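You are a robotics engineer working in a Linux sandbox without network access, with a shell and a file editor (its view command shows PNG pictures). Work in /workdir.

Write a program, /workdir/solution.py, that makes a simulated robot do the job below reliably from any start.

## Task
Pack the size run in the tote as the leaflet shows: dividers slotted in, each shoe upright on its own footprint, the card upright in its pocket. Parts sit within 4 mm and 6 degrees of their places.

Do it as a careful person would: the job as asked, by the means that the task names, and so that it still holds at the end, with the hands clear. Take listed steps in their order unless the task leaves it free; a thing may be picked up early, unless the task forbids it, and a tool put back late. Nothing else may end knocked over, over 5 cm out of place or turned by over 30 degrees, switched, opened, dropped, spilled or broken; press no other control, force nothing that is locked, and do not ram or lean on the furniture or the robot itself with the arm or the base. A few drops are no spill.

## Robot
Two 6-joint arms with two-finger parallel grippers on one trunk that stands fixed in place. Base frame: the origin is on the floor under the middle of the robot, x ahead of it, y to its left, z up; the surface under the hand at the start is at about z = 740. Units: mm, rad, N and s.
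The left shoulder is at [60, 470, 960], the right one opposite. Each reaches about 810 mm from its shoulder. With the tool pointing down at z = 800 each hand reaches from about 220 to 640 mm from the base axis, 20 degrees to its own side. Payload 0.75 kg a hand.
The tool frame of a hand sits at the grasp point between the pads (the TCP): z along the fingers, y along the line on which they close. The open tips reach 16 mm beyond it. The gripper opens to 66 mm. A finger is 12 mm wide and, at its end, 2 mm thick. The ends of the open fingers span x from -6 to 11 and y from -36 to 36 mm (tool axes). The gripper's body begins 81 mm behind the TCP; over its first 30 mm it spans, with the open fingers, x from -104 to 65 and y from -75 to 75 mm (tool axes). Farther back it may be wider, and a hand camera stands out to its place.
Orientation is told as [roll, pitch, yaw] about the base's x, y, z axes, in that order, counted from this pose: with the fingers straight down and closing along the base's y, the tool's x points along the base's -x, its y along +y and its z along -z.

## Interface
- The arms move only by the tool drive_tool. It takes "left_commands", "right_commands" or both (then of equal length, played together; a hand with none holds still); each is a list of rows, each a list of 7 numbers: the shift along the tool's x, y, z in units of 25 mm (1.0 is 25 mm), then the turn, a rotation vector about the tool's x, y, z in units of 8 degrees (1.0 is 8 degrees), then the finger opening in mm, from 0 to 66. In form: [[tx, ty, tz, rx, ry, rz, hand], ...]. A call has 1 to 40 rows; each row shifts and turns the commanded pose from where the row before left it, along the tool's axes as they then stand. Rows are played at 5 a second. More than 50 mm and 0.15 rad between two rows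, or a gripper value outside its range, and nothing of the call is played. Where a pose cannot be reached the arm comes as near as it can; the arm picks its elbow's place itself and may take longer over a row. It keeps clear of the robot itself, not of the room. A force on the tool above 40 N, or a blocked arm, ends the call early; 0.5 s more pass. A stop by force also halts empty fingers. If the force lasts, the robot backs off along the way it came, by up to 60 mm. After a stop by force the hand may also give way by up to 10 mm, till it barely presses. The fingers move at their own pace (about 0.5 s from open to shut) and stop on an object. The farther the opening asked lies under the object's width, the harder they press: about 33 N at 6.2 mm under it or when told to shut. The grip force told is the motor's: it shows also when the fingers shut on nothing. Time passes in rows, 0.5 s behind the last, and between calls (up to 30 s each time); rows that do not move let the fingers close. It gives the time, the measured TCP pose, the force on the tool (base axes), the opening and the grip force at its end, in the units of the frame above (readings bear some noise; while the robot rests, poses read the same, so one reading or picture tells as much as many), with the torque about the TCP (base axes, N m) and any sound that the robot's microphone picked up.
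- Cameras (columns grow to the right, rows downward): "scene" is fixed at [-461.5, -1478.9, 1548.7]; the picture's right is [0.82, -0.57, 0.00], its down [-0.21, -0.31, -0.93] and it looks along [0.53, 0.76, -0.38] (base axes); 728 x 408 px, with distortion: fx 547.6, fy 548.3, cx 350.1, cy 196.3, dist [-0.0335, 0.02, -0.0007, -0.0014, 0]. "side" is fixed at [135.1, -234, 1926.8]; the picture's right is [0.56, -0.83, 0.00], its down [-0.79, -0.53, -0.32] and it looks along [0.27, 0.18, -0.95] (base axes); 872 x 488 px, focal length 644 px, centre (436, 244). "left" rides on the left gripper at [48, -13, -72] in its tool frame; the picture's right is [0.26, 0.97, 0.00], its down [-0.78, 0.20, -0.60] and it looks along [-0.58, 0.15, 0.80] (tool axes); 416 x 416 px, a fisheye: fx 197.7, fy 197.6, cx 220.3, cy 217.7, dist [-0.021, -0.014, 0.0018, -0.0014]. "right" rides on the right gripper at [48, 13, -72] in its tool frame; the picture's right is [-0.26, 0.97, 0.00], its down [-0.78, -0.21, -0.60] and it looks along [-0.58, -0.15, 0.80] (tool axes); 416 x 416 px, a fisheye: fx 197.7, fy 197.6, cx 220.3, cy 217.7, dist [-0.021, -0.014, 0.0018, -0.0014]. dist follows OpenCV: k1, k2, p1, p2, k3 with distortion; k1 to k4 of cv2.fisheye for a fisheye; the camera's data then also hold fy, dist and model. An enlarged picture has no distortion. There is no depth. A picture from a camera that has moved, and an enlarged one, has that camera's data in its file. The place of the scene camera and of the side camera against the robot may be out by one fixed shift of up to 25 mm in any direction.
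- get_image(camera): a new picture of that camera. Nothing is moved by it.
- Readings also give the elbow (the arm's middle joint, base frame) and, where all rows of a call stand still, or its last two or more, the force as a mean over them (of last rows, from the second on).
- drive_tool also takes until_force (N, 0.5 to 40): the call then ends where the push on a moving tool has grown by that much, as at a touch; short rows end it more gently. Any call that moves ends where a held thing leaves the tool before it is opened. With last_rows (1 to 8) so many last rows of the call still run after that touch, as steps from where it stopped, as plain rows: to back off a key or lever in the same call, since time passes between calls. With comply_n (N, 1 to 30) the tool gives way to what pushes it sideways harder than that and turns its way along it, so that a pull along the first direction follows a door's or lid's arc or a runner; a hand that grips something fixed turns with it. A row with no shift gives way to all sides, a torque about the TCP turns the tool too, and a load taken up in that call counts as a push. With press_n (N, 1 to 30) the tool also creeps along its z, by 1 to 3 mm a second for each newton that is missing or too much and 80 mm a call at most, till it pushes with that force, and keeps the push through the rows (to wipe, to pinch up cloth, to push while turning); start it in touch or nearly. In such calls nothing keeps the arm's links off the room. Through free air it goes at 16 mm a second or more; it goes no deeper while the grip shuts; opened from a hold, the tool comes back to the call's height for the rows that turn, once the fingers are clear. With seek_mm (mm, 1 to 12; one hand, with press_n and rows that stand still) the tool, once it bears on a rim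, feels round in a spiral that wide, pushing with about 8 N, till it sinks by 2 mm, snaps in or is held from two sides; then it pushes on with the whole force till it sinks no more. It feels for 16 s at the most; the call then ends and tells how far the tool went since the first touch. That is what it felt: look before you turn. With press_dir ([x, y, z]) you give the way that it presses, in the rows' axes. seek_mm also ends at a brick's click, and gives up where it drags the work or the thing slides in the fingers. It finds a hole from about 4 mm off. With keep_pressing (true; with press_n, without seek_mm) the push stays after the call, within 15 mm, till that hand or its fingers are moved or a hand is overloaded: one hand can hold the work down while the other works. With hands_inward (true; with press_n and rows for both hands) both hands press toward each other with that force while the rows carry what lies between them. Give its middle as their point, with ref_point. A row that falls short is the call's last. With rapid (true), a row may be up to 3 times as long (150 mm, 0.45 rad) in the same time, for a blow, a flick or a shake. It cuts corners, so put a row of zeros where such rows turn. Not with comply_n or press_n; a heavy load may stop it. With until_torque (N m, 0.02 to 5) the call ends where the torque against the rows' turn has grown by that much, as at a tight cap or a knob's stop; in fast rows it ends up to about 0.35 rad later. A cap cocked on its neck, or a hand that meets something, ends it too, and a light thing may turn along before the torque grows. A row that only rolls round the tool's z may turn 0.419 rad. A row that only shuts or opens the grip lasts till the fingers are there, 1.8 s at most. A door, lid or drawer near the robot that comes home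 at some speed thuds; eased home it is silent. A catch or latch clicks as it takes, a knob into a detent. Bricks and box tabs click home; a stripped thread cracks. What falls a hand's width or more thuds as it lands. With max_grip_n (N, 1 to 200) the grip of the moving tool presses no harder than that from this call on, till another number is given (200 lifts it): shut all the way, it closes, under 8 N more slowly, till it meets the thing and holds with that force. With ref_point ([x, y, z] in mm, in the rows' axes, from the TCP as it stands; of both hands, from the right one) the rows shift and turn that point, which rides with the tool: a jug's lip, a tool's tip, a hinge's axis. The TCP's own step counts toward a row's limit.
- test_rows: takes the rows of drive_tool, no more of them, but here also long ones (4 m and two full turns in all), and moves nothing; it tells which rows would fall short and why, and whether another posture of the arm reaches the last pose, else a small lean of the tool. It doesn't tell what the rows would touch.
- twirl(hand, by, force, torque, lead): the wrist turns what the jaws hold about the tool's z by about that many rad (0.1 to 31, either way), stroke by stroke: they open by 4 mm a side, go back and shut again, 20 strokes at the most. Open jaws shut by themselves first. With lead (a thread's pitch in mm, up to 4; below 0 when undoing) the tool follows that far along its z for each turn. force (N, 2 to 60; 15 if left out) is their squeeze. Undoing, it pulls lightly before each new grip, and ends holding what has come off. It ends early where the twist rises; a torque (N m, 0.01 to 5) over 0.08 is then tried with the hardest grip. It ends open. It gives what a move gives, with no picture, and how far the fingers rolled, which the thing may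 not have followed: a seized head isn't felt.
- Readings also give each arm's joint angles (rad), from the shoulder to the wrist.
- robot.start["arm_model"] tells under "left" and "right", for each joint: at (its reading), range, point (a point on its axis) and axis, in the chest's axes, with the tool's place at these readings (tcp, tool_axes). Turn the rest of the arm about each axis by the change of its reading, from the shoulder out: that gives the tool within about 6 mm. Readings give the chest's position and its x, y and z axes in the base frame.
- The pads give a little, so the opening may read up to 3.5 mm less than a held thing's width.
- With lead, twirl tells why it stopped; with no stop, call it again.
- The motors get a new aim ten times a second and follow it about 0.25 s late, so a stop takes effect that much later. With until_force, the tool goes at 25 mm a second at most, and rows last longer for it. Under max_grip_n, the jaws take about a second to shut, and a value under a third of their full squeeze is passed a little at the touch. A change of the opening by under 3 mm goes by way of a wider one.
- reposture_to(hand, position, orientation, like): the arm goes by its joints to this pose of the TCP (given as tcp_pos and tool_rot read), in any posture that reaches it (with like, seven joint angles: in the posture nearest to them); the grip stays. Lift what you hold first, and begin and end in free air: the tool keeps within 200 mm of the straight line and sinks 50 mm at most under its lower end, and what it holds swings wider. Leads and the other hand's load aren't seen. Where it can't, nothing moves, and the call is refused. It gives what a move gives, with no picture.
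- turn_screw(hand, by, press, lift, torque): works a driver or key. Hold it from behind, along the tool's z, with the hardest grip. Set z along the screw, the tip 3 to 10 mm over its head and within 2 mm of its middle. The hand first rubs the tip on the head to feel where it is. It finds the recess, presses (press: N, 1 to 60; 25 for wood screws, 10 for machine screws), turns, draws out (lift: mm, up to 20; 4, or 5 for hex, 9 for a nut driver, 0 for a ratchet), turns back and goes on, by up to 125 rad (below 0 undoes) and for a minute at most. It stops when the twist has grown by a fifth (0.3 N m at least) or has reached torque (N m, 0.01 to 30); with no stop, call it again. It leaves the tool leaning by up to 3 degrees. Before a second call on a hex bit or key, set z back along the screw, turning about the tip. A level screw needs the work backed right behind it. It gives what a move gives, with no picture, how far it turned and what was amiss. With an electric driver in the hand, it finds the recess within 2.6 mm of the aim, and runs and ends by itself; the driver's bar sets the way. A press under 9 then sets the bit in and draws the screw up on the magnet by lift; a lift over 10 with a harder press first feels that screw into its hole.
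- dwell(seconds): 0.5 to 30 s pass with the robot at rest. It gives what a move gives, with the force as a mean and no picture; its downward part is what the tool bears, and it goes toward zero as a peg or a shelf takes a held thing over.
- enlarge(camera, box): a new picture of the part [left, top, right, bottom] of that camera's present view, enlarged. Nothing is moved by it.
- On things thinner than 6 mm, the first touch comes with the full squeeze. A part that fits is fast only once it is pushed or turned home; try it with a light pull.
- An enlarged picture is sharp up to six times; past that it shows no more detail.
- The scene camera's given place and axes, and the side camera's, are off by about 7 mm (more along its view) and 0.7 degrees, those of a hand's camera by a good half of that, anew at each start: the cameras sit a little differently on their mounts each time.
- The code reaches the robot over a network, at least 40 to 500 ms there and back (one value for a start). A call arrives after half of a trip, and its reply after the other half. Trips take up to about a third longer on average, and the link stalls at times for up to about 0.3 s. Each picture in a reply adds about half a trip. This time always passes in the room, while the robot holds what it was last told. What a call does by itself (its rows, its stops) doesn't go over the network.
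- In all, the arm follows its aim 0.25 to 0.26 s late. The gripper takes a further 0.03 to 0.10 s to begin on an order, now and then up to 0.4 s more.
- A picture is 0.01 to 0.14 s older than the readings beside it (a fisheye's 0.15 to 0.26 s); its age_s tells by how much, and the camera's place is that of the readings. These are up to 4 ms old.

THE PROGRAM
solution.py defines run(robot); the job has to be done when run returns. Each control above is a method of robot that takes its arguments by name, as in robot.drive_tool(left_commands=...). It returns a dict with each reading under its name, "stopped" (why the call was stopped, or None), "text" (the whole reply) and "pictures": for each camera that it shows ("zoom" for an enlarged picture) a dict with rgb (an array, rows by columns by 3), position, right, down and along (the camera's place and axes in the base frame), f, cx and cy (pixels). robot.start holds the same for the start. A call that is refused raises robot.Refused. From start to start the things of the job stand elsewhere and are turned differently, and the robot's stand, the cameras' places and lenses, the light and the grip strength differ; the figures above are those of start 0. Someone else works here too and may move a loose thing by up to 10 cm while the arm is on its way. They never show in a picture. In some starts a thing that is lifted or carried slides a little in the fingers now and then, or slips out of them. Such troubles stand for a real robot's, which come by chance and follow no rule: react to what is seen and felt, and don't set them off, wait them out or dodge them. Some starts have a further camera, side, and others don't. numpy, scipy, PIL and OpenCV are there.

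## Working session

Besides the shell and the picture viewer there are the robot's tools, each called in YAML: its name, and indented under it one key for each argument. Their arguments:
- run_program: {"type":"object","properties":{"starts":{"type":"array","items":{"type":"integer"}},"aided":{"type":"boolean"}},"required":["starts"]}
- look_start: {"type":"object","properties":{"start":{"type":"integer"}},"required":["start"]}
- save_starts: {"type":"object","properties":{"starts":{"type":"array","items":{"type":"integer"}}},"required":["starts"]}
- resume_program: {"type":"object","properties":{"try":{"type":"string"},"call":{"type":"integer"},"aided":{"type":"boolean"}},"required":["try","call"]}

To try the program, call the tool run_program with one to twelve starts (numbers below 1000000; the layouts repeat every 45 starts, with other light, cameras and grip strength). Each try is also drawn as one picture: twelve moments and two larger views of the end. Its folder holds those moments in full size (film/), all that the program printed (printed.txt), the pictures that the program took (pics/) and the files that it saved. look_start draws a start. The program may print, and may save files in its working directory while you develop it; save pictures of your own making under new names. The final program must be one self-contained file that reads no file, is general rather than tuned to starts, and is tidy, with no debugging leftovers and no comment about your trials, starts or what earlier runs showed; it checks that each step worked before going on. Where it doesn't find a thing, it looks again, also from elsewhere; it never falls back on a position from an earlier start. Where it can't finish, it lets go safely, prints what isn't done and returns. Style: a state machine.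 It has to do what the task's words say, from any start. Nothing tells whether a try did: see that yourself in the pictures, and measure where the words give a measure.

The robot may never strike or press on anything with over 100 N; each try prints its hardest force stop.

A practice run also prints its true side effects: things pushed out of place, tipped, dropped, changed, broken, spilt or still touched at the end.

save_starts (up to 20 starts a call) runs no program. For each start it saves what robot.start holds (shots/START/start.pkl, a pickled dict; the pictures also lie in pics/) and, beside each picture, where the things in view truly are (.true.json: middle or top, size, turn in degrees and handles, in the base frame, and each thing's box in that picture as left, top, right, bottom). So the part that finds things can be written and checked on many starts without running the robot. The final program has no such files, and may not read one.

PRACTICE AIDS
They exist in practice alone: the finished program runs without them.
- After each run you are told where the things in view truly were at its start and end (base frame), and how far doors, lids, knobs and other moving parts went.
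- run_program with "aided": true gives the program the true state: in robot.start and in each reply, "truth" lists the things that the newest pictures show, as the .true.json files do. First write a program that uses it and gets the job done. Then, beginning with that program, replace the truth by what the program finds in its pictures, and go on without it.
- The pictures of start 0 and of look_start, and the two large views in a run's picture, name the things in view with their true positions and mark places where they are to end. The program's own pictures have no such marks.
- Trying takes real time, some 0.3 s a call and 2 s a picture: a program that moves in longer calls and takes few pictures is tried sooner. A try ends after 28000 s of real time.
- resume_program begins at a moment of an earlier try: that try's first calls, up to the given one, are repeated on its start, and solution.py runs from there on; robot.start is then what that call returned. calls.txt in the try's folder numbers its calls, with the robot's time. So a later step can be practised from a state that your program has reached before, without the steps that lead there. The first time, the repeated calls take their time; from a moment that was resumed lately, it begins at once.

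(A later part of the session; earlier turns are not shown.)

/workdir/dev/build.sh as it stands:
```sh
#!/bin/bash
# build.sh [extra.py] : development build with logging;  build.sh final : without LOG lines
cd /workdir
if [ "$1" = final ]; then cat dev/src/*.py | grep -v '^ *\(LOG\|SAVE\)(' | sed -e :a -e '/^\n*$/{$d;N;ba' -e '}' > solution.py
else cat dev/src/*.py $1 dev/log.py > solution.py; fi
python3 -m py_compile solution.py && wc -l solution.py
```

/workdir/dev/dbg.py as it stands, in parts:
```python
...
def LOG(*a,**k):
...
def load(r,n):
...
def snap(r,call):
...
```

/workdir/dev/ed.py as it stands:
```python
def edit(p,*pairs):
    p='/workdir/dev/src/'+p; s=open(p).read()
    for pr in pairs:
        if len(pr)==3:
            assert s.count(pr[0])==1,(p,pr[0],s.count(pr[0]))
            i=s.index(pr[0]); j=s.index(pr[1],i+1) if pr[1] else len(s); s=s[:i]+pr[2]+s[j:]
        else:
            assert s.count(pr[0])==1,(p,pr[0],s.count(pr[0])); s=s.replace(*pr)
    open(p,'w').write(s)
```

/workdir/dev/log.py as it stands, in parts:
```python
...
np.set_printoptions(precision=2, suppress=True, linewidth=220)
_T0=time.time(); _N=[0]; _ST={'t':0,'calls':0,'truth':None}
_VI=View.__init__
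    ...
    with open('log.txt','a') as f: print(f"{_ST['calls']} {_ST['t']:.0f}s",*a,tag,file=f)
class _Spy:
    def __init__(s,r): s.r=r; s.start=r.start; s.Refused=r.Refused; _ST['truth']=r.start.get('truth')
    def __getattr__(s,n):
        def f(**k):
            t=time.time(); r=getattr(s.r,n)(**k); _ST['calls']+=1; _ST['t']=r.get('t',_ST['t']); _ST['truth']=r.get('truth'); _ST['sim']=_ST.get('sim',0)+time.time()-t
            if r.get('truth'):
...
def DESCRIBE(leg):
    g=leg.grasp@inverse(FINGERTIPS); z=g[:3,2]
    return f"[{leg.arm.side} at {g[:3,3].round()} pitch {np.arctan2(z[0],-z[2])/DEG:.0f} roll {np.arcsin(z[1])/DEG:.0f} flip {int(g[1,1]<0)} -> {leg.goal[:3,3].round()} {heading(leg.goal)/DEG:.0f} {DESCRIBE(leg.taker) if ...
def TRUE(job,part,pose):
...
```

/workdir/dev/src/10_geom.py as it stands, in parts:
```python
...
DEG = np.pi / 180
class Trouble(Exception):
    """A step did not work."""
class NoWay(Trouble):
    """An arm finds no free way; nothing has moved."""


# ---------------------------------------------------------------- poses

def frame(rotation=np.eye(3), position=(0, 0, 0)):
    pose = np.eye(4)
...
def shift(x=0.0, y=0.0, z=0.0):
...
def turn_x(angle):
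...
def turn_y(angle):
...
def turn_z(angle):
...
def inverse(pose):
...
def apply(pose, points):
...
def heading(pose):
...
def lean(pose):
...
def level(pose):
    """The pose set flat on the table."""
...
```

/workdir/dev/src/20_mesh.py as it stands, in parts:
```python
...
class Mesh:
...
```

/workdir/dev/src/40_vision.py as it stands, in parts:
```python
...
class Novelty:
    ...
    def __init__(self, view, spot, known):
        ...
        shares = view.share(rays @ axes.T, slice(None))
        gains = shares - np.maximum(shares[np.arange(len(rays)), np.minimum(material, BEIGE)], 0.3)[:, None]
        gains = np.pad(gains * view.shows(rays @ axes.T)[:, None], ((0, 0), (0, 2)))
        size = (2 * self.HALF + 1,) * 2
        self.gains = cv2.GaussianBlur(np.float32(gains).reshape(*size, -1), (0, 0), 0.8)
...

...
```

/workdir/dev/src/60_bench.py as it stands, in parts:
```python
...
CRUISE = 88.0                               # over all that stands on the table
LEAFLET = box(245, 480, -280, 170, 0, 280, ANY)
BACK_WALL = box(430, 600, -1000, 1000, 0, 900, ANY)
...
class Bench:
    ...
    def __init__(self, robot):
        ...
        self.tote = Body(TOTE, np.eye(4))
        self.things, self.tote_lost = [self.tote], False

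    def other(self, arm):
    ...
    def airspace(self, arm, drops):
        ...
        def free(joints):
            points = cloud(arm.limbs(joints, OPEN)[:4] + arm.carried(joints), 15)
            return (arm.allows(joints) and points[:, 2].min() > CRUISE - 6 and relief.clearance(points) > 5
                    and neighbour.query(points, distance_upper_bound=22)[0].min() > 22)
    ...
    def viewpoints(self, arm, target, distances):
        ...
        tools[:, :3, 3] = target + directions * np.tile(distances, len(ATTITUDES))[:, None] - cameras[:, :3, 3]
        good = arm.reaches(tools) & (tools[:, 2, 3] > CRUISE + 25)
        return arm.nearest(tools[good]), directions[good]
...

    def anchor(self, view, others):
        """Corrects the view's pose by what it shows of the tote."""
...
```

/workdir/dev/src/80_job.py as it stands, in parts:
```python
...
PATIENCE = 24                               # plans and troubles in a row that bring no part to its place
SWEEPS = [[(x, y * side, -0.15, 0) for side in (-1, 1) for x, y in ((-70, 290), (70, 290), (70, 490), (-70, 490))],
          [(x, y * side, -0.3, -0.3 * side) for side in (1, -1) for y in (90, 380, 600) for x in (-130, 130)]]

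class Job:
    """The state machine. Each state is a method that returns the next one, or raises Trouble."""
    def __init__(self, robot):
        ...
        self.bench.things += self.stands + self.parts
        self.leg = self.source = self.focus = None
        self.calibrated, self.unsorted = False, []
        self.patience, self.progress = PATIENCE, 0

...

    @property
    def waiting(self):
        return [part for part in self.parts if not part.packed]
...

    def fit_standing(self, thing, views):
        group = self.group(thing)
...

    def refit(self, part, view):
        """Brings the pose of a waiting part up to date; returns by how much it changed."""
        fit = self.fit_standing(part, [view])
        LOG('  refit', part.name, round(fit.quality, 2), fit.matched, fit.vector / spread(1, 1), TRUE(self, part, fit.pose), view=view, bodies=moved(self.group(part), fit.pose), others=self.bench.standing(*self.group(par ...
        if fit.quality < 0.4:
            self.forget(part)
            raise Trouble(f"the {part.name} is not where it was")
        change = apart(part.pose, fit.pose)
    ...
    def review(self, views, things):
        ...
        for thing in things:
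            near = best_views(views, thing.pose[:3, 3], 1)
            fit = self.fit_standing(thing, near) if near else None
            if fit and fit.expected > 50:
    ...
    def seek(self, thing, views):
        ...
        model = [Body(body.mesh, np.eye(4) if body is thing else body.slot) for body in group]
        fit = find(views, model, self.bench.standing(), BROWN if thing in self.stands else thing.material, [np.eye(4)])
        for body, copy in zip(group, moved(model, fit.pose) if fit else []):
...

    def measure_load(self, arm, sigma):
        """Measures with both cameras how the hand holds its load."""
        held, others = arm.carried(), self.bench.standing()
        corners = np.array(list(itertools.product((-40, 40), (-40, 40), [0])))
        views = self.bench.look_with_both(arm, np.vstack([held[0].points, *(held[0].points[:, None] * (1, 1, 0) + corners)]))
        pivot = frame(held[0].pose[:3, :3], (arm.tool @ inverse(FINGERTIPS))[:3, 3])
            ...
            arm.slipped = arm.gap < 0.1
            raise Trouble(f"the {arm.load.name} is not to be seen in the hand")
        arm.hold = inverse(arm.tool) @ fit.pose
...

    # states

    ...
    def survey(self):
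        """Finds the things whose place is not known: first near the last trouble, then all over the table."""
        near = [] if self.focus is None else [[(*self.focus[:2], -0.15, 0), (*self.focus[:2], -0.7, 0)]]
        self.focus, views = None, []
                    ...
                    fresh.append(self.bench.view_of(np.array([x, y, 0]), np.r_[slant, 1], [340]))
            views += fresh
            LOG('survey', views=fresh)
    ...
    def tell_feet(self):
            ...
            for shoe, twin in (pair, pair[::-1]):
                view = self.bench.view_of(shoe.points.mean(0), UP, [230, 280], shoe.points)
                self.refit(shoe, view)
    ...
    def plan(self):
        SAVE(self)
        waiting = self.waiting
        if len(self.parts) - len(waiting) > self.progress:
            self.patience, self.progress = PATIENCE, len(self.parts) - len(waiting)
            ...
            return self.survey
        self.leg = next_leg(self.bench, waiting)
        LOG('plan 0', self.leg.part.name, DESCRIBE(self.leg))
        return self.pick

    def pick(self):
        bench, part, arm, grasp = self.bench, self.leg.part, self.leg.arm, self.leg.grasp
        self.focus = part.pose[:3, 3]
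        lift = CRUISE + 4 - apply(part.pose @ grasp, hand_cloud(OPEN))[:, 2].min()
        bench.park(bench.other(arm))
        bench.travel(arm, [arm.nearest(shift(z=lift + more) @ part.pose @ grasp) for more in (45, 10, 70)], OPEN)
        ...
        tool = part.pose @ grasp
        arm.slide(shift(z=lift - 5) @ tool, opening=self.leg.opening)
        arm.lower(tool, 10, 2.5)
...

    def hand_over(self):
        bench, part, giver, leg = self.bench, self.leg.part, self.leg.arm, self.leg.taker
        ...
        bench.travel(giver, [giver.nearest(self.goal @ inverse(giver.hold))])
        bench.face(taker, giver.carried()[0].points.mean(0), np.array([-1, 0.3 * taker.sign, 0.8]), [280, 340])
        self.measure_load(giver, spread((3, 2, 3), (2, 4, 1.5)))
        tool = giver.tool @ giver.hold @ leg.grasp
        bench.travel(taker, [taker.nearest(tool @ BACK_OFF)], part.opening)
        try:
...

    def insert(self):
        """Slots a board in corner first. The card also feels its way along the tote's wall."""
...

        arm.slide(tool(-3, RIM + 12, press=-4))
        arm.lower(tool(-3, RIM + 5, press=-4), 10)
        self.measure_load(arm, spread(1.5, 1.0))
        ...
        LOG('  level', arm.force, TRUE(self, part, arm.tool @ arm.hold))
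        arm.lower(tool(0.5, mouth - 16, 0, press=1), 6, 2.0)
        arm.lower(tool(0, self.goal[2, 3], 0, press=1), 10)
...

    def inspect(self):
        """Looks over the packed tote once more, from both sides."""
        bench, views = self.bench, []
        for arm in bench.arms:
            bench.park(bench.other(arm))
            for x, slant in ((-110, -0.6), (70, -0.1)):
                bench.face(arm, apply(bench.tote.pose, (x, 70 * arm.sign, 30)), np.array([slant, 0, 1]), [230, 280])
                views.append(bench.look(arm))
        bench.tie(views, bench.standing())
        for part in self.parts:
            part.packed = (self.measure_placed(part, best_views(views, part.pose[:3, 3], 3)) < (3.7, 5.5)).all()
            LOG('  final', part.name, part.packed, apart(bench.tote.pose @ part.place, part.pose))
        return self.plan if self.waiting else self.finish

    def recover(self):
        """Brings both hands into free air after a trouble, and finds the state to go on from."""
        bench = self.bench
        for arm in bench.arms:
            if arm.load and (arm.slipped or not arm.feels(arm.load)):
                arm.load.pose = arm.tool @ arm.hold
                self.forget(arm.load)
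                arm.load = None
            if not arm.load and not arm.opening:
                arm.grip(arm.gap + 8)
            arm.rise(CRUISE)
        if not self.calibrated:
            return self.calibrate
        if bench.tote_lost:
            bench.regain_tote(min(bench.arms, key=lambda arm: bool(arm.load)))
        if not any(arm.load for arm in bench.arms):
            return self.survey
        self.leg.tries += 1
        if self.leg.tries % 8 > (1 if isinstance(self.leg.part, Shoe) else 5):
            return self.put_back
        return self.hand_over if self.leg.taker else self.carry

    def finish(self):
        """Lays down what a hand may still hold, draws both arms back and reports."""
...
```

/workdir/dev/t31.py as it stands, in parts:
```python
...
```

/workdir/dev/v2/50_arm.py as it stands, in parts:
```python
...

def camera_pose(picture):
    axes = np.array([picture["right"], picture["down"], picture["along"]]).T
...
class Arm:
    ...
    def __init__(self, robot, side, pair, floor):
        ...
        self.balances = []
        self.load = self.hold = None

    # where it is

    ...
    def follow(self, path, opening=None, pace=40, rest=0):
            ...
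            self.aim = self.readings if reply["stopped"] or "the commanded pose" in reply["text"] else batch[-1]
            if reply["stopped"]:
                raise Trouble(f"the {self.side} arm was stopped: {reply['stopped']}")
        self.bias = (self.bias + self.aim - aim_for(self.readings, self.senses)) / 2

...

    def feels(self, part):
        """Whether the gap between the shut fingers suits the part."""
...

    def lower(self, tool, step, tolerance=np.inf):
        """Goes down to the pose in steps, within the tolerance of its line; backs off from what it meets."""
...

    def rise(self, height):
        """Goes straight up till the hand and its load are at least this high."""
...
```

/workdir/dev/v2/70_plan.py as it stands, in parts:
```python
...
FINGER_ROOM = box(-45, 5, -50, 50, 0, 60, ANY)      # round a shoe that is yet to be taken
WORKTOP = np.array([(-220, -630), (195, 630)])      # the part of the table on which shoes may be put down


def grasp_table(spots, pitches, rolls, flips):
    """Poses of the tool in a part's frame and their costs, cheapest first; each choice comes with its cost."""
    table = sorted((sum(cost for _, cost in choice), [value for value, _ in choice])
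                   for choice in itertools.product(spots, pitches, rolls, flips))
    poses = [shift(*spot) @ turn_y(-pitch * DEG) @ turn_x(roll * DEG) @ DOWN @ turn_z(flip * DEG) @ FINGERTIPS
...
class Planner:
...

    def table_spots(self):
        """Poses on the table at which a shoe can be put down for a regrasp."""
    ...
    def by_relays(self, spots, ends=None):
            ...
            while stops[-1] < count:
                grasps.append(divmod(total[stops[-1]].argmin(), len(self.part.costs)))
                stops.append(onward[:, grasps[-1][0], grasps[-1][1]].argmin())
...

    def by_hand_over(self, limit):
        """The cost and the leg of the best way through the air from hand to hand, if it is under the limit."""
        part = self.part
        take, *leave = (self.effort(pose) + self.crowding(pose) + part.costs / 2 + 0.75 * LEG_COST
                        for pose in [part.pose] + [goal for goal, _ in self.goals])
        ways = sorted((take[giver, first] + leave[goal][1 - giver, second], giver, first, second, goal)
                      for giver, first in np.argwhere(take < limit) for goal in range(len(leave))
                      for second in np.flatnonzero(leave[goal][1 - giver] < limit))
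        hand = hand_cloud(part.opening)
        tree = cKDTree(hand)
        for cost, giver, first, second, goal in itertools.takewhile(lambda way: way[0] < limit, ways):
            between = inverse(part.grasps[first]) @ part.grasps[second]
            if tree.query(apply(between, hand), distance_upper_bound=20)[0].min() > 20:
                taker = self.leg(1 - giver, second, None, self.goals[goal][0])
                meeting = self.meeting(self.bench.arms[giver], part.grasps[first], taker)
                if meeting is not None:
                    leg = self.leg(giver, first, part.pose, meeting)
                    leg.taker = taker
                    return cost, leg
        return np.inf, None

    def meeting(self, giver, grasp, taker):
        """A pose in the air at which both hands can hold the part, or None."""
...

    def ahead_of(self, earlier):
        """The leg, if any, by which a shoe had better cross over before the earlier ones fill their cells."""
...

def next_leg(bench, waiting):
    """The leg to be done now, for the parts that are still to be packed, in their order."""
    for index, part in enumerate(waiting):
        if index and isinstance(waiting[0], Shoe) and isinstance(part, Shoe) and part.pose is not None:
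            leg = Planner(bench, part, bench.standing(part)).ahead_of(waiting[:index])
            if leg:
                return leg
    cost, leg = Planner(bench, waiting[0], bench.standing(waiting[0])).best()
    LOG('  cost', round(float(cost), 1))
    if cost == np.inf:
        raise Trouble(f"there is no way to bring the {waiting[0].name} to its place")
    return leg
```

View /workdir/tmp/a.png

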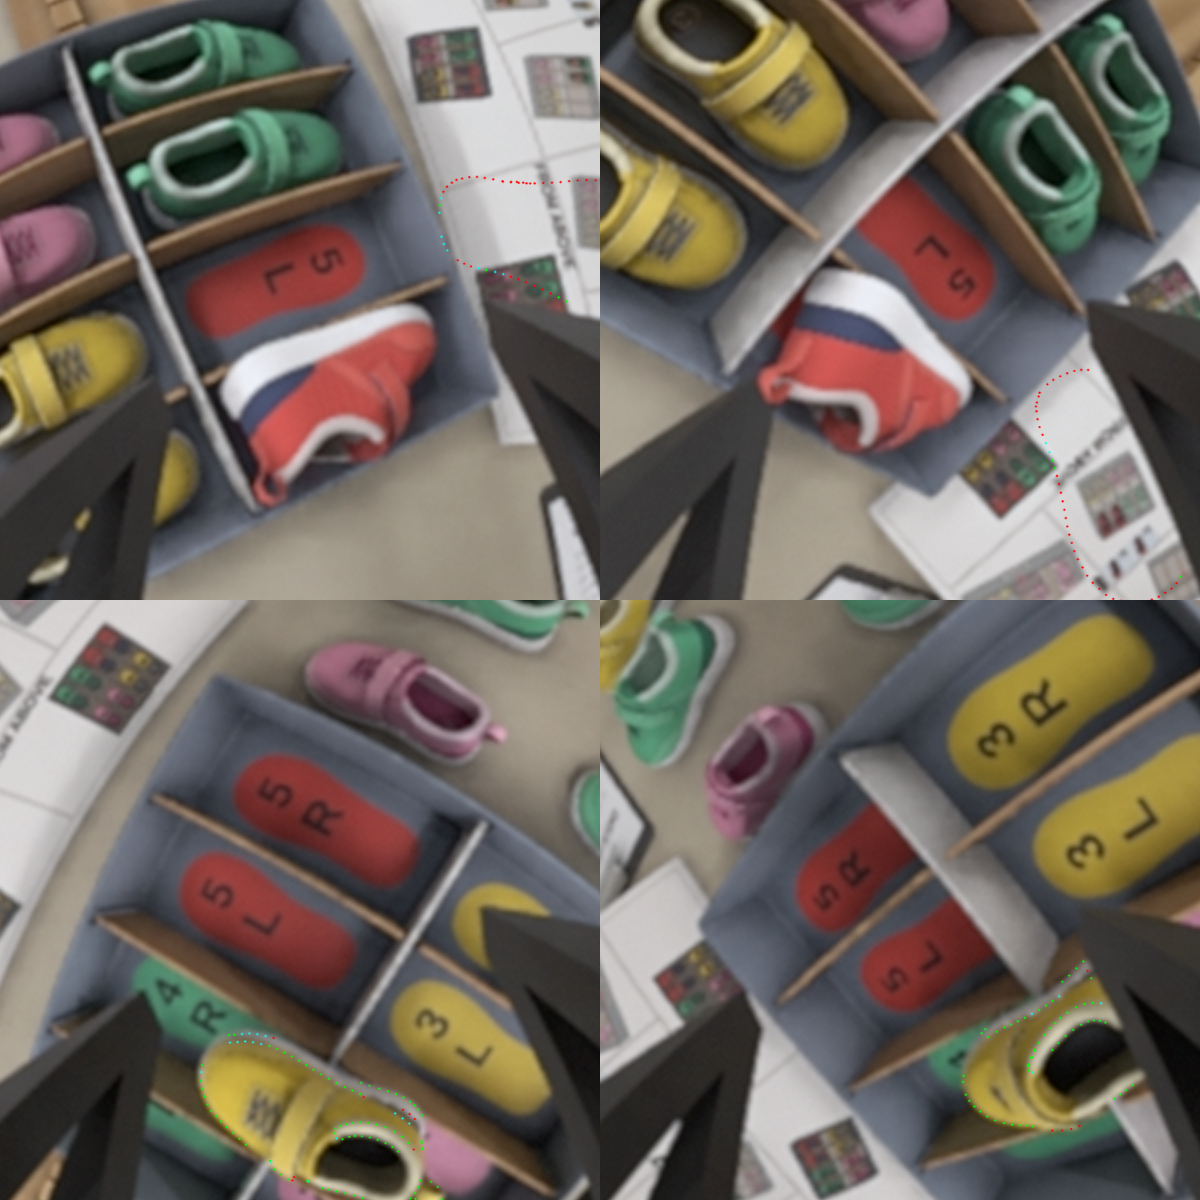

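```bash
cd /workdir/dev && python3 - <<'E'
from ed import edit
edit('40_vision.py',
("        gains = shares - np.maximum(", "        size = (2 *", '''        expected = np.where(material < ANY, shares[np.arange(len(rays)), material % ANY], shares[:, BROWN:].sum(1))
        gains = np.pad((shares - np.maximum(expected, 0.3)[:, None]) * view.shows(rays @ axes.T)[:, None], ((0, 0), (0, 2)))
'''))
E
python3 t31.py
```

```text
[[ 144. -120.   30.]
 [  24. -136.   65.]]
fallen [ 144. -120.   65.] [85, 59, 56, 38, 37, 37, 36, 32, 26, 25] [(0.86, 0.66), (0.4, 0.29), (0.58, 0.36), (0.35, 0.24)] 198 [ 79.96 -89.66  44.04] [-7.49 14.33 62.56]
0.8571428571428571 198 10.74189567565918
[[  40.   40.   65.]
 [-112.   64.   30.]]
fallen [40. 40. 65.] [105, 104, 98, 73, 73, 65, 63, 63, 60, 58] [(0.87, 0.69), (0.86, 0.68), (0.43, 0.31), (0.24, 0.16)] 163 [-6.57 26.08 63.42] [10.77 -0.7  -1.89]
0.8677248677248677 164 8.55379867553711
```

```bash
cd /workdir/dev && python3 - <<'E'
from ed import edit
edit('10_geom.py',('''    """An arm finds no free way; nothing has moved."""
''','''    """An arm finds no free way; nothing has moved."""


class Unseen(Trouble):
    """The cameras do not find a load in its hand."""
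'''))
edit('50_arm.py',
("        self.load = self.hold = None\n","        self.load = self.hold = None\n        self.width, self.slipped = 0.0, False\n"),
('''            if reply["stopped"]:
''','''            if reply["stopped"]:
                self.slipped = "left the tool" in reply["stopped"] and self.gap < 1
'''),
('    def feels(','    @property\n    def foot','''    def feels(self):
        """Whether the gap between the shut fingers suits what they are to hold."""
        return abs(self.gap - self.width) < 1.5 + 0.3 * self.width and not self.slipped

    def seize(self, part, pose, width):
        """Shuts the fingers on the part, which is at this pose."""
        self.grip(0)
        LOG('  gap', self.gap, width)
        self.width, self.slipped = width, False
        if not self.feels():
            raise Trouble(f"the fingers have missed the {part.name}")
        self.load, self.hold = part, inverse(self.tool) @ pose

    def let_go(self):
        """Opens the fingers a little and draws them off."""
        self.load = None
        self.grip(self.gap + 10)
        self.slide(shift(z=25) @ aslant(self.tool, 25), pace=20)

'''),
('    def lower(','    def rise(','''    def lower(self, tool, step, tolerance=np.inf, slack=3):
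        """Goes down to the pose in steps, within the tolerance of its line.

        It backs off from what it meets, unless no more than the slack is left to go.
        """
        def line(height):
            return tool if self.load else aslant(tool, height)

        rebuffs = 0
        for _ in range(40):
            if self.above(tool) < 1.2:
                return
            self.settle(line(self.above(tool)), tolerance)
            above = max(self.above(tool), 1)
            height = above - above / np.ceil(above / step)
            self.ease_to(line(height), height)
            lag = self.above(tool) - height
            LOG('    lower', round(height), 'stray', round(self.stray(line(height)), 1), 'lag', round(lag, 1), self.force, self.gap)
            if lag > 1.5 and self.force[2] > max(7, 15 - 2 * lag):
                if self.above(tool) < slack:
                    return
                rebuffs, self.bias = rebuffs + 1, np.zeros(6)
                self.ease_to(line(height), self.above(tool) + 5)
                if rebuffs == 3:
                    break
                self.settle(line(height), 1.0)
        raise Trouble(f"the {self.side} hand meets something on its way down")

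'''),
('def camera_pose(','''def aslant(tool, height):
    """The pose, shifted aside so that tilted fingers that are this much higher still pass the thing between them."""
    closing = tool[:3, 1]
    return shift(*-closing[:2] * closing[2] * min(height, 25) / max(1 - closing[2] ** 2, 0.2)) @ tool


def camera_pose('''))
edit('60_bench.py',
("LEAFLET = box(245, 480, -280, 170, 0, 280, ANY)","LEAFLET = joined([box(180 + top / 2, 480, -280, 185, 0, top, ANY) for top in range(40, 281, 40)])"),
("        self.things, self.tote_lost = [self.tote], False\n","        self.things, self.tote_lost, self.headroom = [self.tote], False, CRUISE\n"),
("points[:, 2].min() > CRUISE - 6","points[:, 2].min() > self.headroom - 6"),
("(tools[:, 2, 3] > CRUISE + 25)","(tools[:, 2, 3] > self.headroom + 25)"),
('    def anchor(','''    def views_of(self, stations, distances, points=None):
        """Views from those of the stations that can be reached; each is a target and the slant of the view."""
        views = []
        for target, slant in stations:
            with contextlib.suppress(NoWay):
                views.append(self.view_of(np.array(target), np.r_[slant, 1], distances, points))
        return views

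    def anchor('''))
edit('70_plan.py',
('def grasp_table(','    def table_spots(','''FINGER_POINTS = np.vstack([FINGER.cloud(25), FINGER.cloud(3)[FINGER.cloud(3)[:, 2] > -25]])
HAND_POINTS = np.vstack([FINGER_POINTS, apply(MIRROR, FINGER_POINTS), PALM.cloud(25)])


def hand_cloud(gap):
    """Points on the hand, for one gap between the fingers or for each of many."""
    sides = np.repeat((0.5, -0.5, 0), [len(FINGER_POINTS)] * 2 + [len(PALM.cloud(25))])
    return HAND_POINTS + np.multiply.outer(gap, sides)[..., None] * (0, 1, 0)


def grasp_table(holds, rolls, flip_cost):
    """Poses of the tool in a part's frame, each with the width that the fingers close on and a cost.

    A hold is a pose with z toward the hand, a width, a cost and pitches; pitches and rolls map angles to costs.
    """
    return np.rec.array([(spot @ turn_y(-pitch * DEG) @ turn_x(roll * DEG) @ DOWN @ turn_z(flip * np.pi) @ FINGERTIPS,
                          width, cost + pitches[pitch] + rolls[roll] + flip * flip_cost)
                         for spot, width, cost, pitches in holds for pitch in pitches for roll in rolls for flip in (0, 1)],
                        [("pose", float, (4, 4)), ("width", float), ("cost", float)])


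def tumbled(pose):
    return lean(pose) > 7 * DEG or pose[2, 3] > FLOOR + 6


class Part(Body):
    """A thing to be packed; its place is given in the tote. It keeps the legs that went wrong with it."""

    def __init__(self, name, mesh, material, place):
        super().__init__(mesh)
        self.name, self.material, self.place, self.half = name, material, place, mesh.points[:, 0].max()
        self.stand, self.packed, self.placings, self.failures = None, False, 0, []

    @property
    def fallen(self):
        return isinstance(self, Shoe) and self.pose is not None and tumbled(self.pose)


class Board(Part):
    """A divider or the card. It fits either way round, and waits in a slot of a stand."""

    turns, drops = (np.eye(4), turn_z(np.pi)), (0,)
    play = spread((1, 1, 3), (0.3, 1, 0.3))

    def __init__(self, name, mesh, material, place, depth, stand, slot):
        super().__init__(name, mesh, material, place)
        self.stand, self.slot = stand, shift(0, slot * RACK_PITCH, STAND_FLOOR)
        offsets = [x for x in (0, 14, 26, 45, 70, 100) if x < self.half and (x or mesh is not LONG_DIVIDER)]
        pitches = {pitch: (pitch / 40) ** 2 for pitch in range(-60, 61, 10)}
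        self.grasps = grasp_table([(shift(x, 0, BOARD_HEIGHT - depth), np.ptp(mesh.points[:, 1]), (x / 60) ** 2, pitches)
                                   for x in sorted({*offsets, *(-x for x in offsets)})], {0: 0}, 0)

    def error(self, tote):
        """0 if both its lower corners are down in their slots, else infinite."""
        corners = apply(inverse(tote.pose @ self.place) @ self.pose, [(self.half, 0, 0), (-self.half, 0, 0)])
        seated = np.abs(corners[:, 1]).max() < 4 and corners[:, 2].max() < 3 + self.half / 42
        return 0 if seated and lean(self.pose) < 6 * DEG else np.inf


class Shoe(Part):
    """Where slanting fingers have no room in a cell, they let go one of the drops over its floor."""

    turns, drops = (np.eye(4),), (0, 3, 6, 10)
    play = spread((4, 4, 0.3), (0.2, 0.2, 3))

    def __init__(self, index):
        colour, scale = index // 2, SHOE_SCALES[index // 2]
        name = f"{('left', 'right')[index % 2]} {('pink', 'yellow', 'green', 'red')[colour]} shoe"
        super().__init__(name, SHOES[index], colour, cell(index, 0.995) @ shift(-0.6))
        pitches = {pitch: (pitch / (30 if pitch > 0 else 18)) ** 2 for pitch in range(-20, 56, 5)}
        self.grasps = grasp_table([(shift(-20 * scale, 0, 62 * scale - depth), 48 * scale, cost, pitches)
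                                   for depth, cost in ((13, 0), (9, 0.5), (6, 1.4))],
                                  {roll: (roll / 7) ** 2 for roll in range(-12, 13, 4)}, 0.45)
        self.rescue_grasps = grasp_table(
            [(shift(x * scale, y * scale, z * scale) @ turn_y(slope * DEG) @ turn_x(-np.sign(y) * 90 * DEG), width * scale,
              cost, {middle + pitch: (pitch / span) ** 2 for pitch in range(-span, span + 1, 15)})
             for x, offset, z, slope, width, cost, middle, span in SHOE_HOLDS for y in {offset, -offset}],
            {-14: 1.5, 0: 0, 14: 1.5}, 0)

    def error(self, tote):
        """How far it is from its place, as a share of what the task allows."""
        return (apart(level(tote.pose @ self.place), level(self.pose)) / (4, 6)).max() if not self.fallen else np.inf


class Leg:
    """An arm takes a part by a grasp and brings it to a goal, given in the tote; with a taker, to the other hand."""

    def __init__(self, part, arm, grasp, margin, goal):
        self.part, self.arm, self.grasp, self.width, self.goal = part, arm, grasp.pose, grasp.width, goal
        self.opening = min(self.width + margin, OPEN)
        self.taker = self.source = self.stand = None
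        self.tries = 0


class Planner:
    """Finds the cheapest way for a part from where it is to its place, among these obstacles."""

    def __init__(self, bench, part, obstacles):
        self.bench, self.part, self.obstacles = bench, part, obstacles
        self.grasps = part.rescue_grasps if part.fallen else part.grasps
        self.relief = Relief(obstacles + bench.surroundings(), 0)
        self.goals = [(bench.tote.pose @ part.place @ turn @ shift(z=drop), drop / 2.5)
                      for turn in part.turns for drop in part.drops]
        self.costs = np.array([self.grasps.cost + LEG_COST] * 2)
        for leg in part.failures:
            difference = (((self.grasps.pose - leg.grasp) / (0.6, 0.6, 0.6, 20)) ** 2).sum((1, 2))
            self.costs[bench.arms.index(leg.arm)] += 1.5 * np.exp(-difference)

    def effort(self, pose):
        """Per arm and grasp: what it costs to take the part from this pose, or to leave it there."""
        tools = np.array([pose, shift(z=CRUISE + 4) @ pose])[:, None] @ self.grasps.pose
        grounded = (tools[0, :, 2, :3] @ PALM.points.T).min(1) + tools[0, :, 2, 3] < 4
        strain = np.array([arm.strain(tools).max(0) for arm in self.bench.arms])
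        return np.float32(np.where(grounded, np.inf, strain + self.costs / 2))

    def in_cell(self, pose):
        return self.bench.in_tote(pose) and not self.part.fallen

    def crowding(self, pose):
        """Per grasp: 0 if the hand has room with the part at this pose, 1 if it can barely open, else infinite.

        To take a part, the fingers may also wedge their way in, at a high cost.
        """
        tools = pose @ self.grasps.pose

        def clearance(margin):
            points = hand_cloud(np.minimum(self.grasps.width + margin, OPEN + 4))
            return self.relief.clearance(points @ tools[:, :3, :3].transpose(0, 2, 1) + tools[:, None, :3, 3])

        wide, narrow = (6, 0) if self.in_cell(pose) else (24, 10)
        lack = np.maximum(-clearance(2), 0) if pose is self.part.pose else np.inf
        return np.select([clearance(wide) > 0, clearance(narrow) > 0, lack < 14], [0, 1, 6 + lack / 2], np.inf)

    def leg(self, arm, grasp, source, goal):
        tight = source is not None and (self.in_cell(source) or self.crowding(source)[grasp])
        return Leg(self.part, self.bench.arms[arm], self.grasps[grasp], 8 if tight else 21, inverse(self.bench.tote.pose) @ goal)

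'''),
("WORKTOP = np.array([(-220, -630), (195, 630)])      # the part of the table on which shoes may be put down\n\n\n",
'''WORKTOP = np.array([(-220, -630), (195, 630)])      # the part of the table on which shoes may be put down
# Where the largest shoe can be held when it has fallen: across collar, heel, waist and toe, and beside its middle
# from sole to top. Each is x, y, z, the slope of the hold, its width and cost, and the middle and span of its pitches.
SHOE_HOLDS = [(-20, 0, 46, 0, 48, 0, 30, 60), (-44, 0, 32, 0, 49, 1, 90, 90), (-22, 0, 12, 0, 52, 1, 180, 60),
              (60, 0, 16, 0, 54, 3, -90, 90), (48, 9, 22, 10, 38, 1, 0, 45), (27, 7, 27, 10, 50, 1.5, 0, 45),
              (-43, 17, 30, 0, 55, 2.5, 0, 45)]
'''),
("len(self.part.costs)","len(self.grasps)"),
('    def by_hand_over(','    def meeting(','''    def by_hand_over(self, limit):
        """The cost and the leg of the best way through the air from hand to hand, if it is under the limit."""
        take, *leave = (self.effort(pose) + self.crowding(pose) + self.costs / 2 + LEG_COST / 4
                        for pose in [self.part.pose] + [goal for goal, _ in self.goals])
        ways = sorted((take[giver, first] + leave[goal][1 - giver, second], giver, first, second, goal)
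                      for giver, first in np.argwhere(take < limit) for goal in range(len(leave))
                      for second in np.flatnonzero(leave[goal][1 - giver] < limit))
        hand, grasps = hand_cloud(24), self.grasps.pose
        tree = cKDTree(hand)
        for cost, giver, first, second, goal in itertools.takewhile(lambda way: way[0] < limit, ways):
            if tree.query(apply(inverse(grasps[first]) @ grasps[second], hand), distance_upper_bound=20)[0].min() > 20:
                taker = self.leg(1 - giver, second, None, self.goals[goal][0])
                meeting = self.meeting(self.bench.arms[giver], grasps[first], taker)
                if meeting is not None:
                    leg = self.leg(giver, first, self.part.pose, meeting)
                    leg.taker = taker
                    return cost, leg
        return np.inf, None

'''),
('    def ahead_of(','        bench = self.bench\n        later','''    def righting(self):
        """The leg that sets a fallen shoe on the table: so nearly upright that it settles on its sole, or else on its side."""
        ends, spots = [], self.table_spots()
        for roll, pitch in [*itertools.product((0, -15, 15, -29, 29, -38, 38), (0, -22, 22)), (95, 0), (-95, 0), (125, 0), (-125, 0)]:
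            attitude = turn_y(pitch * DEG) @ turn_x(roll * DEG)
            attitude[2, 3] = 2 - apply(attitude, self.part.mesh.points)[:, 2].min()
            cost = min((roll / 15) ** 2, abs(roll) / 5) + (pitch / 15) ** 2
            ends += [(spot @ attitude, cost + abs(spot[1, 3]) / 300) for spot in spots[::1 + 4 * (len(spots) > 400)]]
        cost, leg = self.by_relays([], ends)
        LOG('  righting', self.part.name, round(float(cost), 1), len(spots))
        return leg

    def ahead_of(self, earlier):
        """The leg, if any, by which a shoe had better cross over before the earlier ones fill their cells."""
'''),
('def next_leg(',None,'''def next_leg(bench, waiting):
    """The leg to be done now, for the parts that are still to be packed, in their order; None if there is no way."""
    def planner(part):
        return Planner(bench, part, bench.standing(part))

    def legs():
        yield from (planner(part).righting() for part in waiting if part.fallen)
        for index, part in enumerate(waiting):
            if index and isinstance(waiting[0], Shoe) and isinstance(part, Shoe) and part.pose is not None:
                if 3 < part.error(bench.tote) < np.inf:
                    yield planner(part).ahead_of(waiting[:index])
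        yield planner(waiting[0]).best()[1]

    return next(filter(None, legs()), None)


'''))
edit('80_job.py',
("SWEEPS = ","class Job",'''SWEEPS = [[((x, y * side, 0), (-0.15, 0)) for side in (-1, 1) for x, y in ((-70, 290), (70, 290), (70, 490), (-70, 490))],
          [((x, y * side, 0), (-0.3, -0.3 * side)) for side in (1, -1) for y in (90, 380, 600) for x in (-130, 130)]]


'''),
("        self.leg = self.source = self.focus = None\n        self.calibrated, self.unsorted = False, []\n","        self.leg = self.focus = None\n        self.calibrated, self.surveyed, self.unsorted = False, False, []\n"),
("    def fit_standing(","    def refit(",'''    def fit_resting(self, thing, views):
        group = self.group(thing)
        sigma, pivot = (spread(4, 3), thing.middle) if thing in self.shoes and thing.fallen else (ON_TABLE, thing.pose[:3, 3])
        return refine(views, group, self.bench.standing(*group), sigma, shift(*pivot))

'''),
("self.fit_standing(part, [view])","self.fit_resting(part, [view])"),
("            near = best_views(views, thing.pose[:3, 3], 1)\n            fit = self.fit_standing(thing, near)","            near = best_views(views, thing.middle, 1)\n            fit = self.fit_resting(thing, near)"),
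("        if fit.quality < 0.4:\n            self.forget(part)\n            raise Trouble(f\"the {part.name} is not where it was\")","        if fit.quality < 0.33:\n            self.forget(part)\n            raise Trouble(f\"the {part.name} is not where it was\")"),
("        fit = find(views, model","    def measure_load(",'''        fit = find(views, model, self.bench.standing(), BROWN if thing in self.stands else thing.material)
        for body, copy in zip(group, moved(model, fit.pose) if fit else []):
            body.pose = copy.pose
        if self.surveyed and thing in self.shoes and not (fit and fit.quality > 0.72 and fit.matched > 45):
            self.seek_fallen(thing, views)

    def seek_fallen(self, shoe, views):
        """Looks closely at the patches of a shoe's colour, and searches there for the shoe in any attitude."""
        known = self.bench.standing(shoe)
        for spot in unexplained(views, shoe.material, known, 14, [30, 65, 100])[:2]:
            near = self.bench.views_of([(spot, slant) for slant in ((0, 0), (-0.4, 0.5), (-0.4, -0.5))],
                                       [270, 330], spot + lattice((-110, 110), [0]))
            fit = find_fallen(near, shoe.mesh, known, spot) if len(near) > 1 else None
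            if fit and fit.quality > 0.55 and fit.matched > 100:
                shoe.pose = fit.pose if tumbled(fit.pose) else shift(z=FLOOR * self.bench.in_tote(fit.pose)) @ level(fit.pose)
                LOG('  lies', shoe.name, round(fit.quality, 2), shoe.fallen, TRUE(self, shoe, shoe.pose))
                return

'''),
('''        """Measures with both cameras how the hand holds its load."""''','''        """Measures with both cameras how the hand holds its load; returns by how much that has changed."""'''),
("        corners = np.array(list(itertools.product((-40, 40), (-40, 40), [0])))\n","        corners = lattice((-40, 40), [0])\n"),
("            raise Trouble(f\"the {arm.load.name} is not to be seen","    # states",'''            raise Unseen(f"the {arm.load.name} is not to be seen in the hand")
        arm.hold = inverse(arm.tool) @ fit.pose
        return apart(held[0].pose, fit.pose)

    def measure_placed(self, part, views):
        """Measures a part that was put down; returns how far it is from its place."""
        fit = refine(views, [part], self.bench.standing(), part.play)
        LOG('  check', part.name, round(fit.quality, 2), fit.matched, fit.vector / spread(1, 1), fit.sigma / spread(1, 1), TRUE(self, part, fit.pose), views=views, bodies=[Body(part.mesh, fit.pose)], others=self.bench.standing(part))
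        if fit.quality < 0.4:
            part.packed = False
            self.forget(part)
            raise Trouble(f"the {part.name} is not where it was put")
        part.pose = fit.pose
        return part.error(self.bench.tote)

    def hover(self):
        """Brings the load over its goal."""
        arm = self.leg.arm
        tool = self.goal @ inverse(arm.hold)
        tool = shift(z=CRUISE + 5 - min(apply(self.goal, arm.load.mesh.points)[:, 2].min(), self.lowest(tool))) @ tool
        self.bench.travel(arm, [arm.nearest(shift(z=more) @ tool) for more in (12, 30, 60)])
        arm.slide(tool)

    def watch(self):
        """Lets the other arm look on, from another side at each try, and measures the load."""
        arm, watcher = self.leg.arm, self.bench.other(self.leg.arm)
        directions = np.array([(-0.1, watcher.sign, 0.9), (-0.6, 0.6 * watcher.sign, 1), (-1, 0.4 * watcher.sign, 1)])
        index = -1 - self.leg.tries if arm.load.mesh in (CROSS_DIVIDER, SIZE_CARD) else self.leg.tries
        self.bench.face(watcher, arm.carried()[0].middle - 30 * UP, directions[index % 3], [280, 340, 420])
        self.measure_load(arm, spread((3, 2, 3), (3, 4, 2)))

    def lowest(self, tool):
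        return apply(tool, hand_cloud(self.leg.opening))[:, 2].min()

'''),
("        near = [] if self.focus is None","            views += fresh",'''        near = [] if self.focus is None else [[(self.focus * (1, 1, 0), (slant, 0)) for slant in (-0.15, -0.7)]]
        self.focus, views = None, []
        for stations in near + SWEEPS:
            fresh = self.bench.views_of(stations, [252 + self.bench.headroom])
'''),
("shoe.points.mean(0), UP","shoe.middle, UP"),
("        waiting = self.waiting\n","        waiting, self.surveyed, self.bench.headroom = self.waiting, True, CRUISE\n"),
("        LOG('plan 0'","        LOG('plan 0'","") if 0 else
("        self.leg = next_leg(self.bench, waiting)\n",'''        self.leg = next_leg(self.bench, waiting)
        if self.leg is None:
            waiting[0].packed = waiting[0].error(self.bench.tote) < 0.92
            raise Trouble(f"there is no way to move the {waiting[0].name}")
'''),
("        lift = CRUISE + 4 - apply(part.pose @ grasp, hand_cloud(OPEN))[:, 2].min()\n","        lift = max(CRUISE + 4, part.points[:, 2].max() + 12) - self.lowest(part.pose @ grasp)\n"),
("        arm.slide(shift(z=lift - 5) @ tool, opening","    def hand_over",'''        arm.slide(shift(z=lift - 5) @ aslant(tool, lift), opening=self.leg.opening)
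        arm.lower(tool, 10, 2.5, slack=8 if part.fallen else 3)
        arm.settle(tool, 1.2)
        arm.seize(part, part.pose, self.leg.width)
        self.leg.source, part.stand = None if part.fallen else (part.pose, part.stand), None
        arm.rise(CRUISE)
        return self.hand_over if self.leg.taker else self.carry

'''),
("giver.carried()[0].points.mean(0)","giver.carried()[0].middle"),
("        bench.travel(taker, [taker.nearest(tool @ BACK_OFF)]","    def insert(",'''        bench.travel(taker, [taker.nearest(tool @ BACK_OFF)], leg.opening)
        try:
            taker.slide(tool @ shift(z=-25))
            taker.slide(tool)
            taker.settle(tool, 1.0)
            taker.seize(part, giver.tool @ giver.hold, leg.width)
            giver.load, self.leg = None, leg
        finally:
            empty = giver if taker.load else taker
            empty.grip(leg.opening)
            empty.slide(empty.tool @ BACK_OFF)
        return self.carry

    def carry(self):
        self.bench.park(self.bench.other(self.leg.arm))
        self.hover()
        if isinstance(self.leg.part, Board):
            return self.set_down if self.leg.stand else self.insert
        return self.set_down if self.bench.in_tote(self.goal) else self.lay_aside

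'''),
("        arm.slide(tool(-3, RIM + 12","        arm.lower(tool(-3, RIM + 5","        self.watch()\n        arm.slide(tool(-3, RIM + 12, press=-4))\n"),
("        arm.lower(tool(0.5, mouth - 16","    def inspect(",'''        for height in (mouth - 17, self.goal[2, 3] + 20, self.goal[2, 3] + 2):
            arm.lower(tool(0, height, 0, press=1), 7, 2.0, slack=np.inf)
            if self.measure_load(arm, spread((1.5, 1.5, 3), (1, 2, 1)))[1] * DEG * part.half > 4:
                break       # it rubs on a wall and turns in the fingers; let go, it slides home
        if apply(arm.tool, arm.foot)[:, 2].max() > mouth - 3:
            raise Trouble(f"the {part.name} has not gone into its slots")
        return self.release

    def set_down(self):
        arm = self.leg.arm
        self.watch()
        arm.lower(shift(z=22 if self.leg.stand else 14) @ self.goal @ inverse(arm.hold), 10, 4.0)
        self.measure_load(arm, spread(2, 1.5))
        tool = self.goal @ inverse(arm.hold)
        arm.lower(shift(z=5) @ tool, 10, 2.0, slack=5)
        arm.settle(tool, 0.9)
        arm.lower(tool, 6, slack=10)
        return self.release

    def lay_aside(self):
        """Puts a shoe on the table, from where it will be taken anew."""
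        with contextlib.suppress(NoWay, Unseen):
            self.watch()
        tool = self.goal @ inverse(self.leg.arm.hold)
        self.leg.arm.lower(shift(z=max(3 - self.lowest(tool), 0)) @ tool, 9, slack=15)
        return self.release

    def release(self):
        arm, part = self.leg.arm, self.leg.part
        part.pose, part.stand, self.focus = self.goal, self.leg.stand, self.goal[:3, 3]
        if self.bench.in_tote(part.pose):
            part.pose[2, 3] = part.place[2, 3]
        arm.let_go()
        arm.rise(CRUISE + 30)
        arm.grip(OPEN)
        if part.fallen:
            self.forget(part)
            return self.survey
        return self.check

    def check(self):
        """Measures the part that was let go. Unless it is well within its place, it will be taken again."""
        arm, part = self.leg.arm, self.leg.part
        if not self.bench.in_tote(part.pose):
            self.refit(part, self.bench.look(arm))
            return self.plan
        error = self.measure_placed(part, self.bench.look_with_both(arm, np.vstack([part.points - 40, part.points + 40])))
        part.packed = error < min(0.55 + 0.12 * part.placings, 0.85)
        part.placings += 1
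        if part.packed and isinstance(part, Board):
            part.pose = self.goal
        LOG('  miss', round(error, 2), part.packed)
        return self.plan

'''),
("        for part in self.parts:\n            part.packed = (","        return self.plan if self.waiting",'''        for part in self.shoes + [self.card]:
            part.packed = self.measure_placed(part, best_views(views, part.middle, 3)) < 0.92
            LOG('  final', part.name, part.packed, round(part.error(bench.tote), 2))
'''),
("        for arm in bench.arms:\n            if arm.load and (arm.slipped","    def finish(",'''        for arm in bench.arms:
            if arm.load and not arm.feels():
                arm.load.pose = arm.tool @ arm.hold
                self.forget(arm.load)
                arm.load, bench.headroom = None, 2 * CRUISE     # it may lie on top of anything
        for arm in bench.arms:
            if not arm.load and not arm.opening:
                arm.let_go()
            arm.rise(bench.headroom)
        if not self.calibrated:
            return self.calibrate
        if bench.tote_lost:
            bench.regain_tote(min(bench.arms, key=lambda arm: bool(arm.load)))
        leg = self.leg
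        if not any(arm.load for arm in bench.arms):
            if leg and leg.part.pose is not None:
                leg.part.failures.append(leg)
            self.leg = None
            return self.survey
        leg.tries += 1
        if leg.source and leg.tries > (1 if isinstance(leg.part, Shoe) else 5):
            return self.turn_back
        return self.hand_over if leg.taker else self.carry

    def turn_back(self):
        """Makes the place from which the part was taken its goal."""
        leg = self.leg
        leg.goal, leg.stand = inverse(self.bench.tote.pose) @ leg.source[0], leg.source[1]
        leg.taker = leg.source = None
        leg.part.failures.append(leg)
        return self.carry

'''),
("                arm.load = None\n                arm.grip(arm.gap + 8)\n","                arm.let_go()\n"))
s=open('log.py').read()
if '_print=' not in s:
    s=s.replace("_T0=time.time()","_print=print\ndef print(*a,**k):\n    if 'file' in k or a[0].startswith(('Not packed','The tote')) or 'Error' in a[0]: _print(*a,**k)\n_T0=time.time()",1)
    s=s.replace("-> {leg.goal[:3,3].round()} {heading(leg.goal)/DEG:.0f}","w {leg.width:.0f}/{leg.opening:.0f} -> {leg.goal[:3,3].round()} {Rotation.from_matrix(leg.goal[:3,:3]).as_euler('ZYX',True).round()}")
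    open('log.py','w').write(s)
E
./build.sh; cat t22.py; cat > t32.py <<'E'
from dbg import *
# planning for the two real falls
for r,c,name,pos,e in (('022_start3',958,'left red shoe',(80,-89.7,44),(-7.5,14.3,62.6)),('022_start7',572,'left yellow shoe',(-6.6,26,63.4),(10.8,-.7,-1.9))):
    old=snap(r,c); rob=types.SimpleNamespace(start=pickle.load(open('/workdir/shots/0/start.pkl','rb')),Refused=KeyError); job=Job(rob)
    for a,b in zip(job.bench.things,old.bench.things): a.pose=b.pose; a.packed=getattr(b,'packed',0)
    for a,b in zip(job.bench.arms,old.bench.arms): a.errors,a.rough_shoulder=b.errors,b.rough_shoulder
    shoe=[p for p in job.parts if p.name==name][0]; shoe.pose=frame(Rotation.from_euler('ZYX',e,True).as_matrix(),pos)
    t=time.time(); leg=next_leg(job.bench,job.waiting); print(DESCRIBE(leg),time.time()-t,(shoe.pose@leg.grasp)[:3,:3][2])
E
python3 t32.py
```

```text
2056 solution.py
# offline: plan all shoes on the true layouts
from dbg import *
import types
exec(open('/workdir/dev/log.py').read().split('def DESCRIBE')[1].split('def TRUE')[0].join(['def DESCRIBE','']))
OUT=[]
def LOG(*a,**k): OUT.append(' '.join(map(str,a)).strip())
import dbg; dbg.LOG=LOG
def make(s):
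    st=pickle.load(open(f'/workdir/shots/{s}/start.pkl','rb'))
    job=Job(types.SimpleNamespace(start=st,Refused=KeyError)); Y=layout(s)
    o=np.array(Y['grooved tote'][0]['centre'] if 'grooved tote' in Y else {1:(441,0,0)}.get(s,(441,-50,0)))+(3.5,0,0); o[2]=740
    for a in job.bench.arms: a.rough_shoulder=shift(*-o)@a.told_shoulder
    T=sum([Y.get(n,[]) for n in ('pink shoe','yellow shoe','green shoe','red shoe')],[])
    if len(T)<8: return None
    for sh,t in zip(job.shoes,T): sh.pose=shift(*(t['centre']-o)[:2])@turn_z((t['yaw']+90)*DEG)
    for p in job.parts[:4]: p.pose,p.packed,p.stand=p.place,True,None
    for b,k in zip(job.stands,('white divider','size run card')):
        t=[v[-1] for n,v in Y.items() if k in n and 'leaflet' not in n][0]; b.pose=shift(*(t['centre']-o)[:2])@turn_z(t['yaw']*DEG)@shift(0,-54*('white' in k))
    return job
if __name__=='__main__':
  for s in map(int,sys.argv[1:]):
    job=make(s)
    if not job: continue
    t0=time.time(); n=0; print('start',s)
    while len(job.waiting)>1 and n<25:
        OUT.clear(); n+=1
        try: leg=next_leg(job.bench,job.waiting)
        except Trouble as e: print('  ',e); break
        leg.part.pose=leg.goal.copy(); leg.part.pose[2,3]=min(4,leg.goal[2,3]); leg.part.packed=apart(leg.part.pose,leg.part.place)[0]<3
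        if not leg.part.packed or not OUT[-1].startswith('cost') or float(OUT[-1].split()[1])>4.5: print('  ',leg.part.name,DESCRIBE(leg),OUT[-1])
    print('  legs',n,round(time.time()-t0),'s')
  righting left red shoe 9.9 347
[left at [-43.  17.  30.] pitch 90 roll -45 flip 0 w 55/66 -> [-117. -216.   25.] [ 1. 22.  0.] ] 8.356940507888794 [ 0.43  0.45 -0.78]
  righting left yellow shoe 4.2 192
[right at [-18.   0.  41.] pitch 30 roll 0 flip 0 w 43/64 -> [  90. -515.   -0.] [0. 0. 0.] ] 3.87520170211792 [-0.51 -0.03 -0.86]
```

```bash
cd /workdir/dev && python3 - <<'E'
from ed import edit
edit('70_plan.py',
("        grounded = (tools","    def in_cell",'''        slant = 1 + tools[0, :, 2, 2]
        grounded = (tools[0, :, 2, :3] @ PALM.points.T).min(1) + tools[0, :, 2, 3] < 4
        strain = np.array([arm.strain(tools).max(0) for arm in self.bench.arms]) + 5 * slant * self.part.fallen
        return np.float32(np.where(grounded | (slant > 0.57), np.inf, strain + self.costs / 2))

'''),
("spots[::1 + 4 * (len(spots) > 400)]","spots[::len(spots) // 250 + 1]"))
s=open('log.py').read()
if 'STOP' not in s:
    s=s.replace("            t=time.time(); r=getattr","            if os.path.exists('/workdir/dev/STOP') or os.path.exists('STOP'): raise KeyboardError('stop')\n            t=time.time(); r=getattr").replace("class _Spy:","class KeyboardError(Exception): pass\nclass _Spy:")
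    open('log.py','w').write(s)
E
python3 t32.py
cat > x_drop.py <<'E'
# experiment: let each shoe fall once on its way (starts 45..899)
import os
_START=int(os.getcwd().split('start')[-1].split('_')[0]) if 'start' in os.getcwd() else 0
_RNG=np.random.default_rng(_START); _DROPPED=set(); _follow=Arm.follow
def _follow2(self,path,opening=None,pace=40,rest=0):
    if not(45<=_START<900 and pace==30 and isinstance(self.load,Shoe) and self.load.name not in _DROPPED): return _follow(self,path,opening,pace,rest)
    _DROPPED.add(self.load.name)
    P=[self.joints]+list(path); Q=np.vstack([np.linspace(a,b,21)[1:] for a,b in zip(P,P[1:])])
    X=np.array([(self.shoulder@links(q)[2])[:3,3] for q in Q]); w=1+2.*((abs(X[:,0])<190)&(abs(X[:,1])<180)); w[-2:]=0
    k=_RNG.choice(len(Q),p=w/w.sum()); k2=min(k+3,len(Q)-1); real=self.robot; gap=self.gap
    class R:
        def drive_tool(s,**kw):
            for rows in kw.values():
                for row in rows[-3:]: row[6]=gap+3
            return real.drive_tool(**kw)
    self.robot=R()
    try: _follow(self,list(path[:k2//20])+[Q[k2]],opening,pace,rest)
    finally: self.robot=real
    self.grip(0); LOG('DROP',self.load.name,X[k2].round(),self.gap)
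    raise Trouble('dropped on purpose')
Arm.follow=_follow2
E
./build.sh dev/x_drop.py
```

```text
  righting left red shoe 14.9 347
[left at [-43.  17.  30.] pitch 90 roll -45 flip 0 w 55/66 -> [-116. -256.   29.] [ 1. 22. 15.] ] 4.224474191665649 [ 0.43  0.45 -0.78]
  righting left yellow shoe 4.7 192
[right at [-18.   0.  41.] pitch 15 roll 0 flip 1 w 43/64 -> [  90. -515.   -0.] [0. 0. 0.] ] 4.102895498275757 [ 0.27  0.03 -0.96]
2080 solution.py
```

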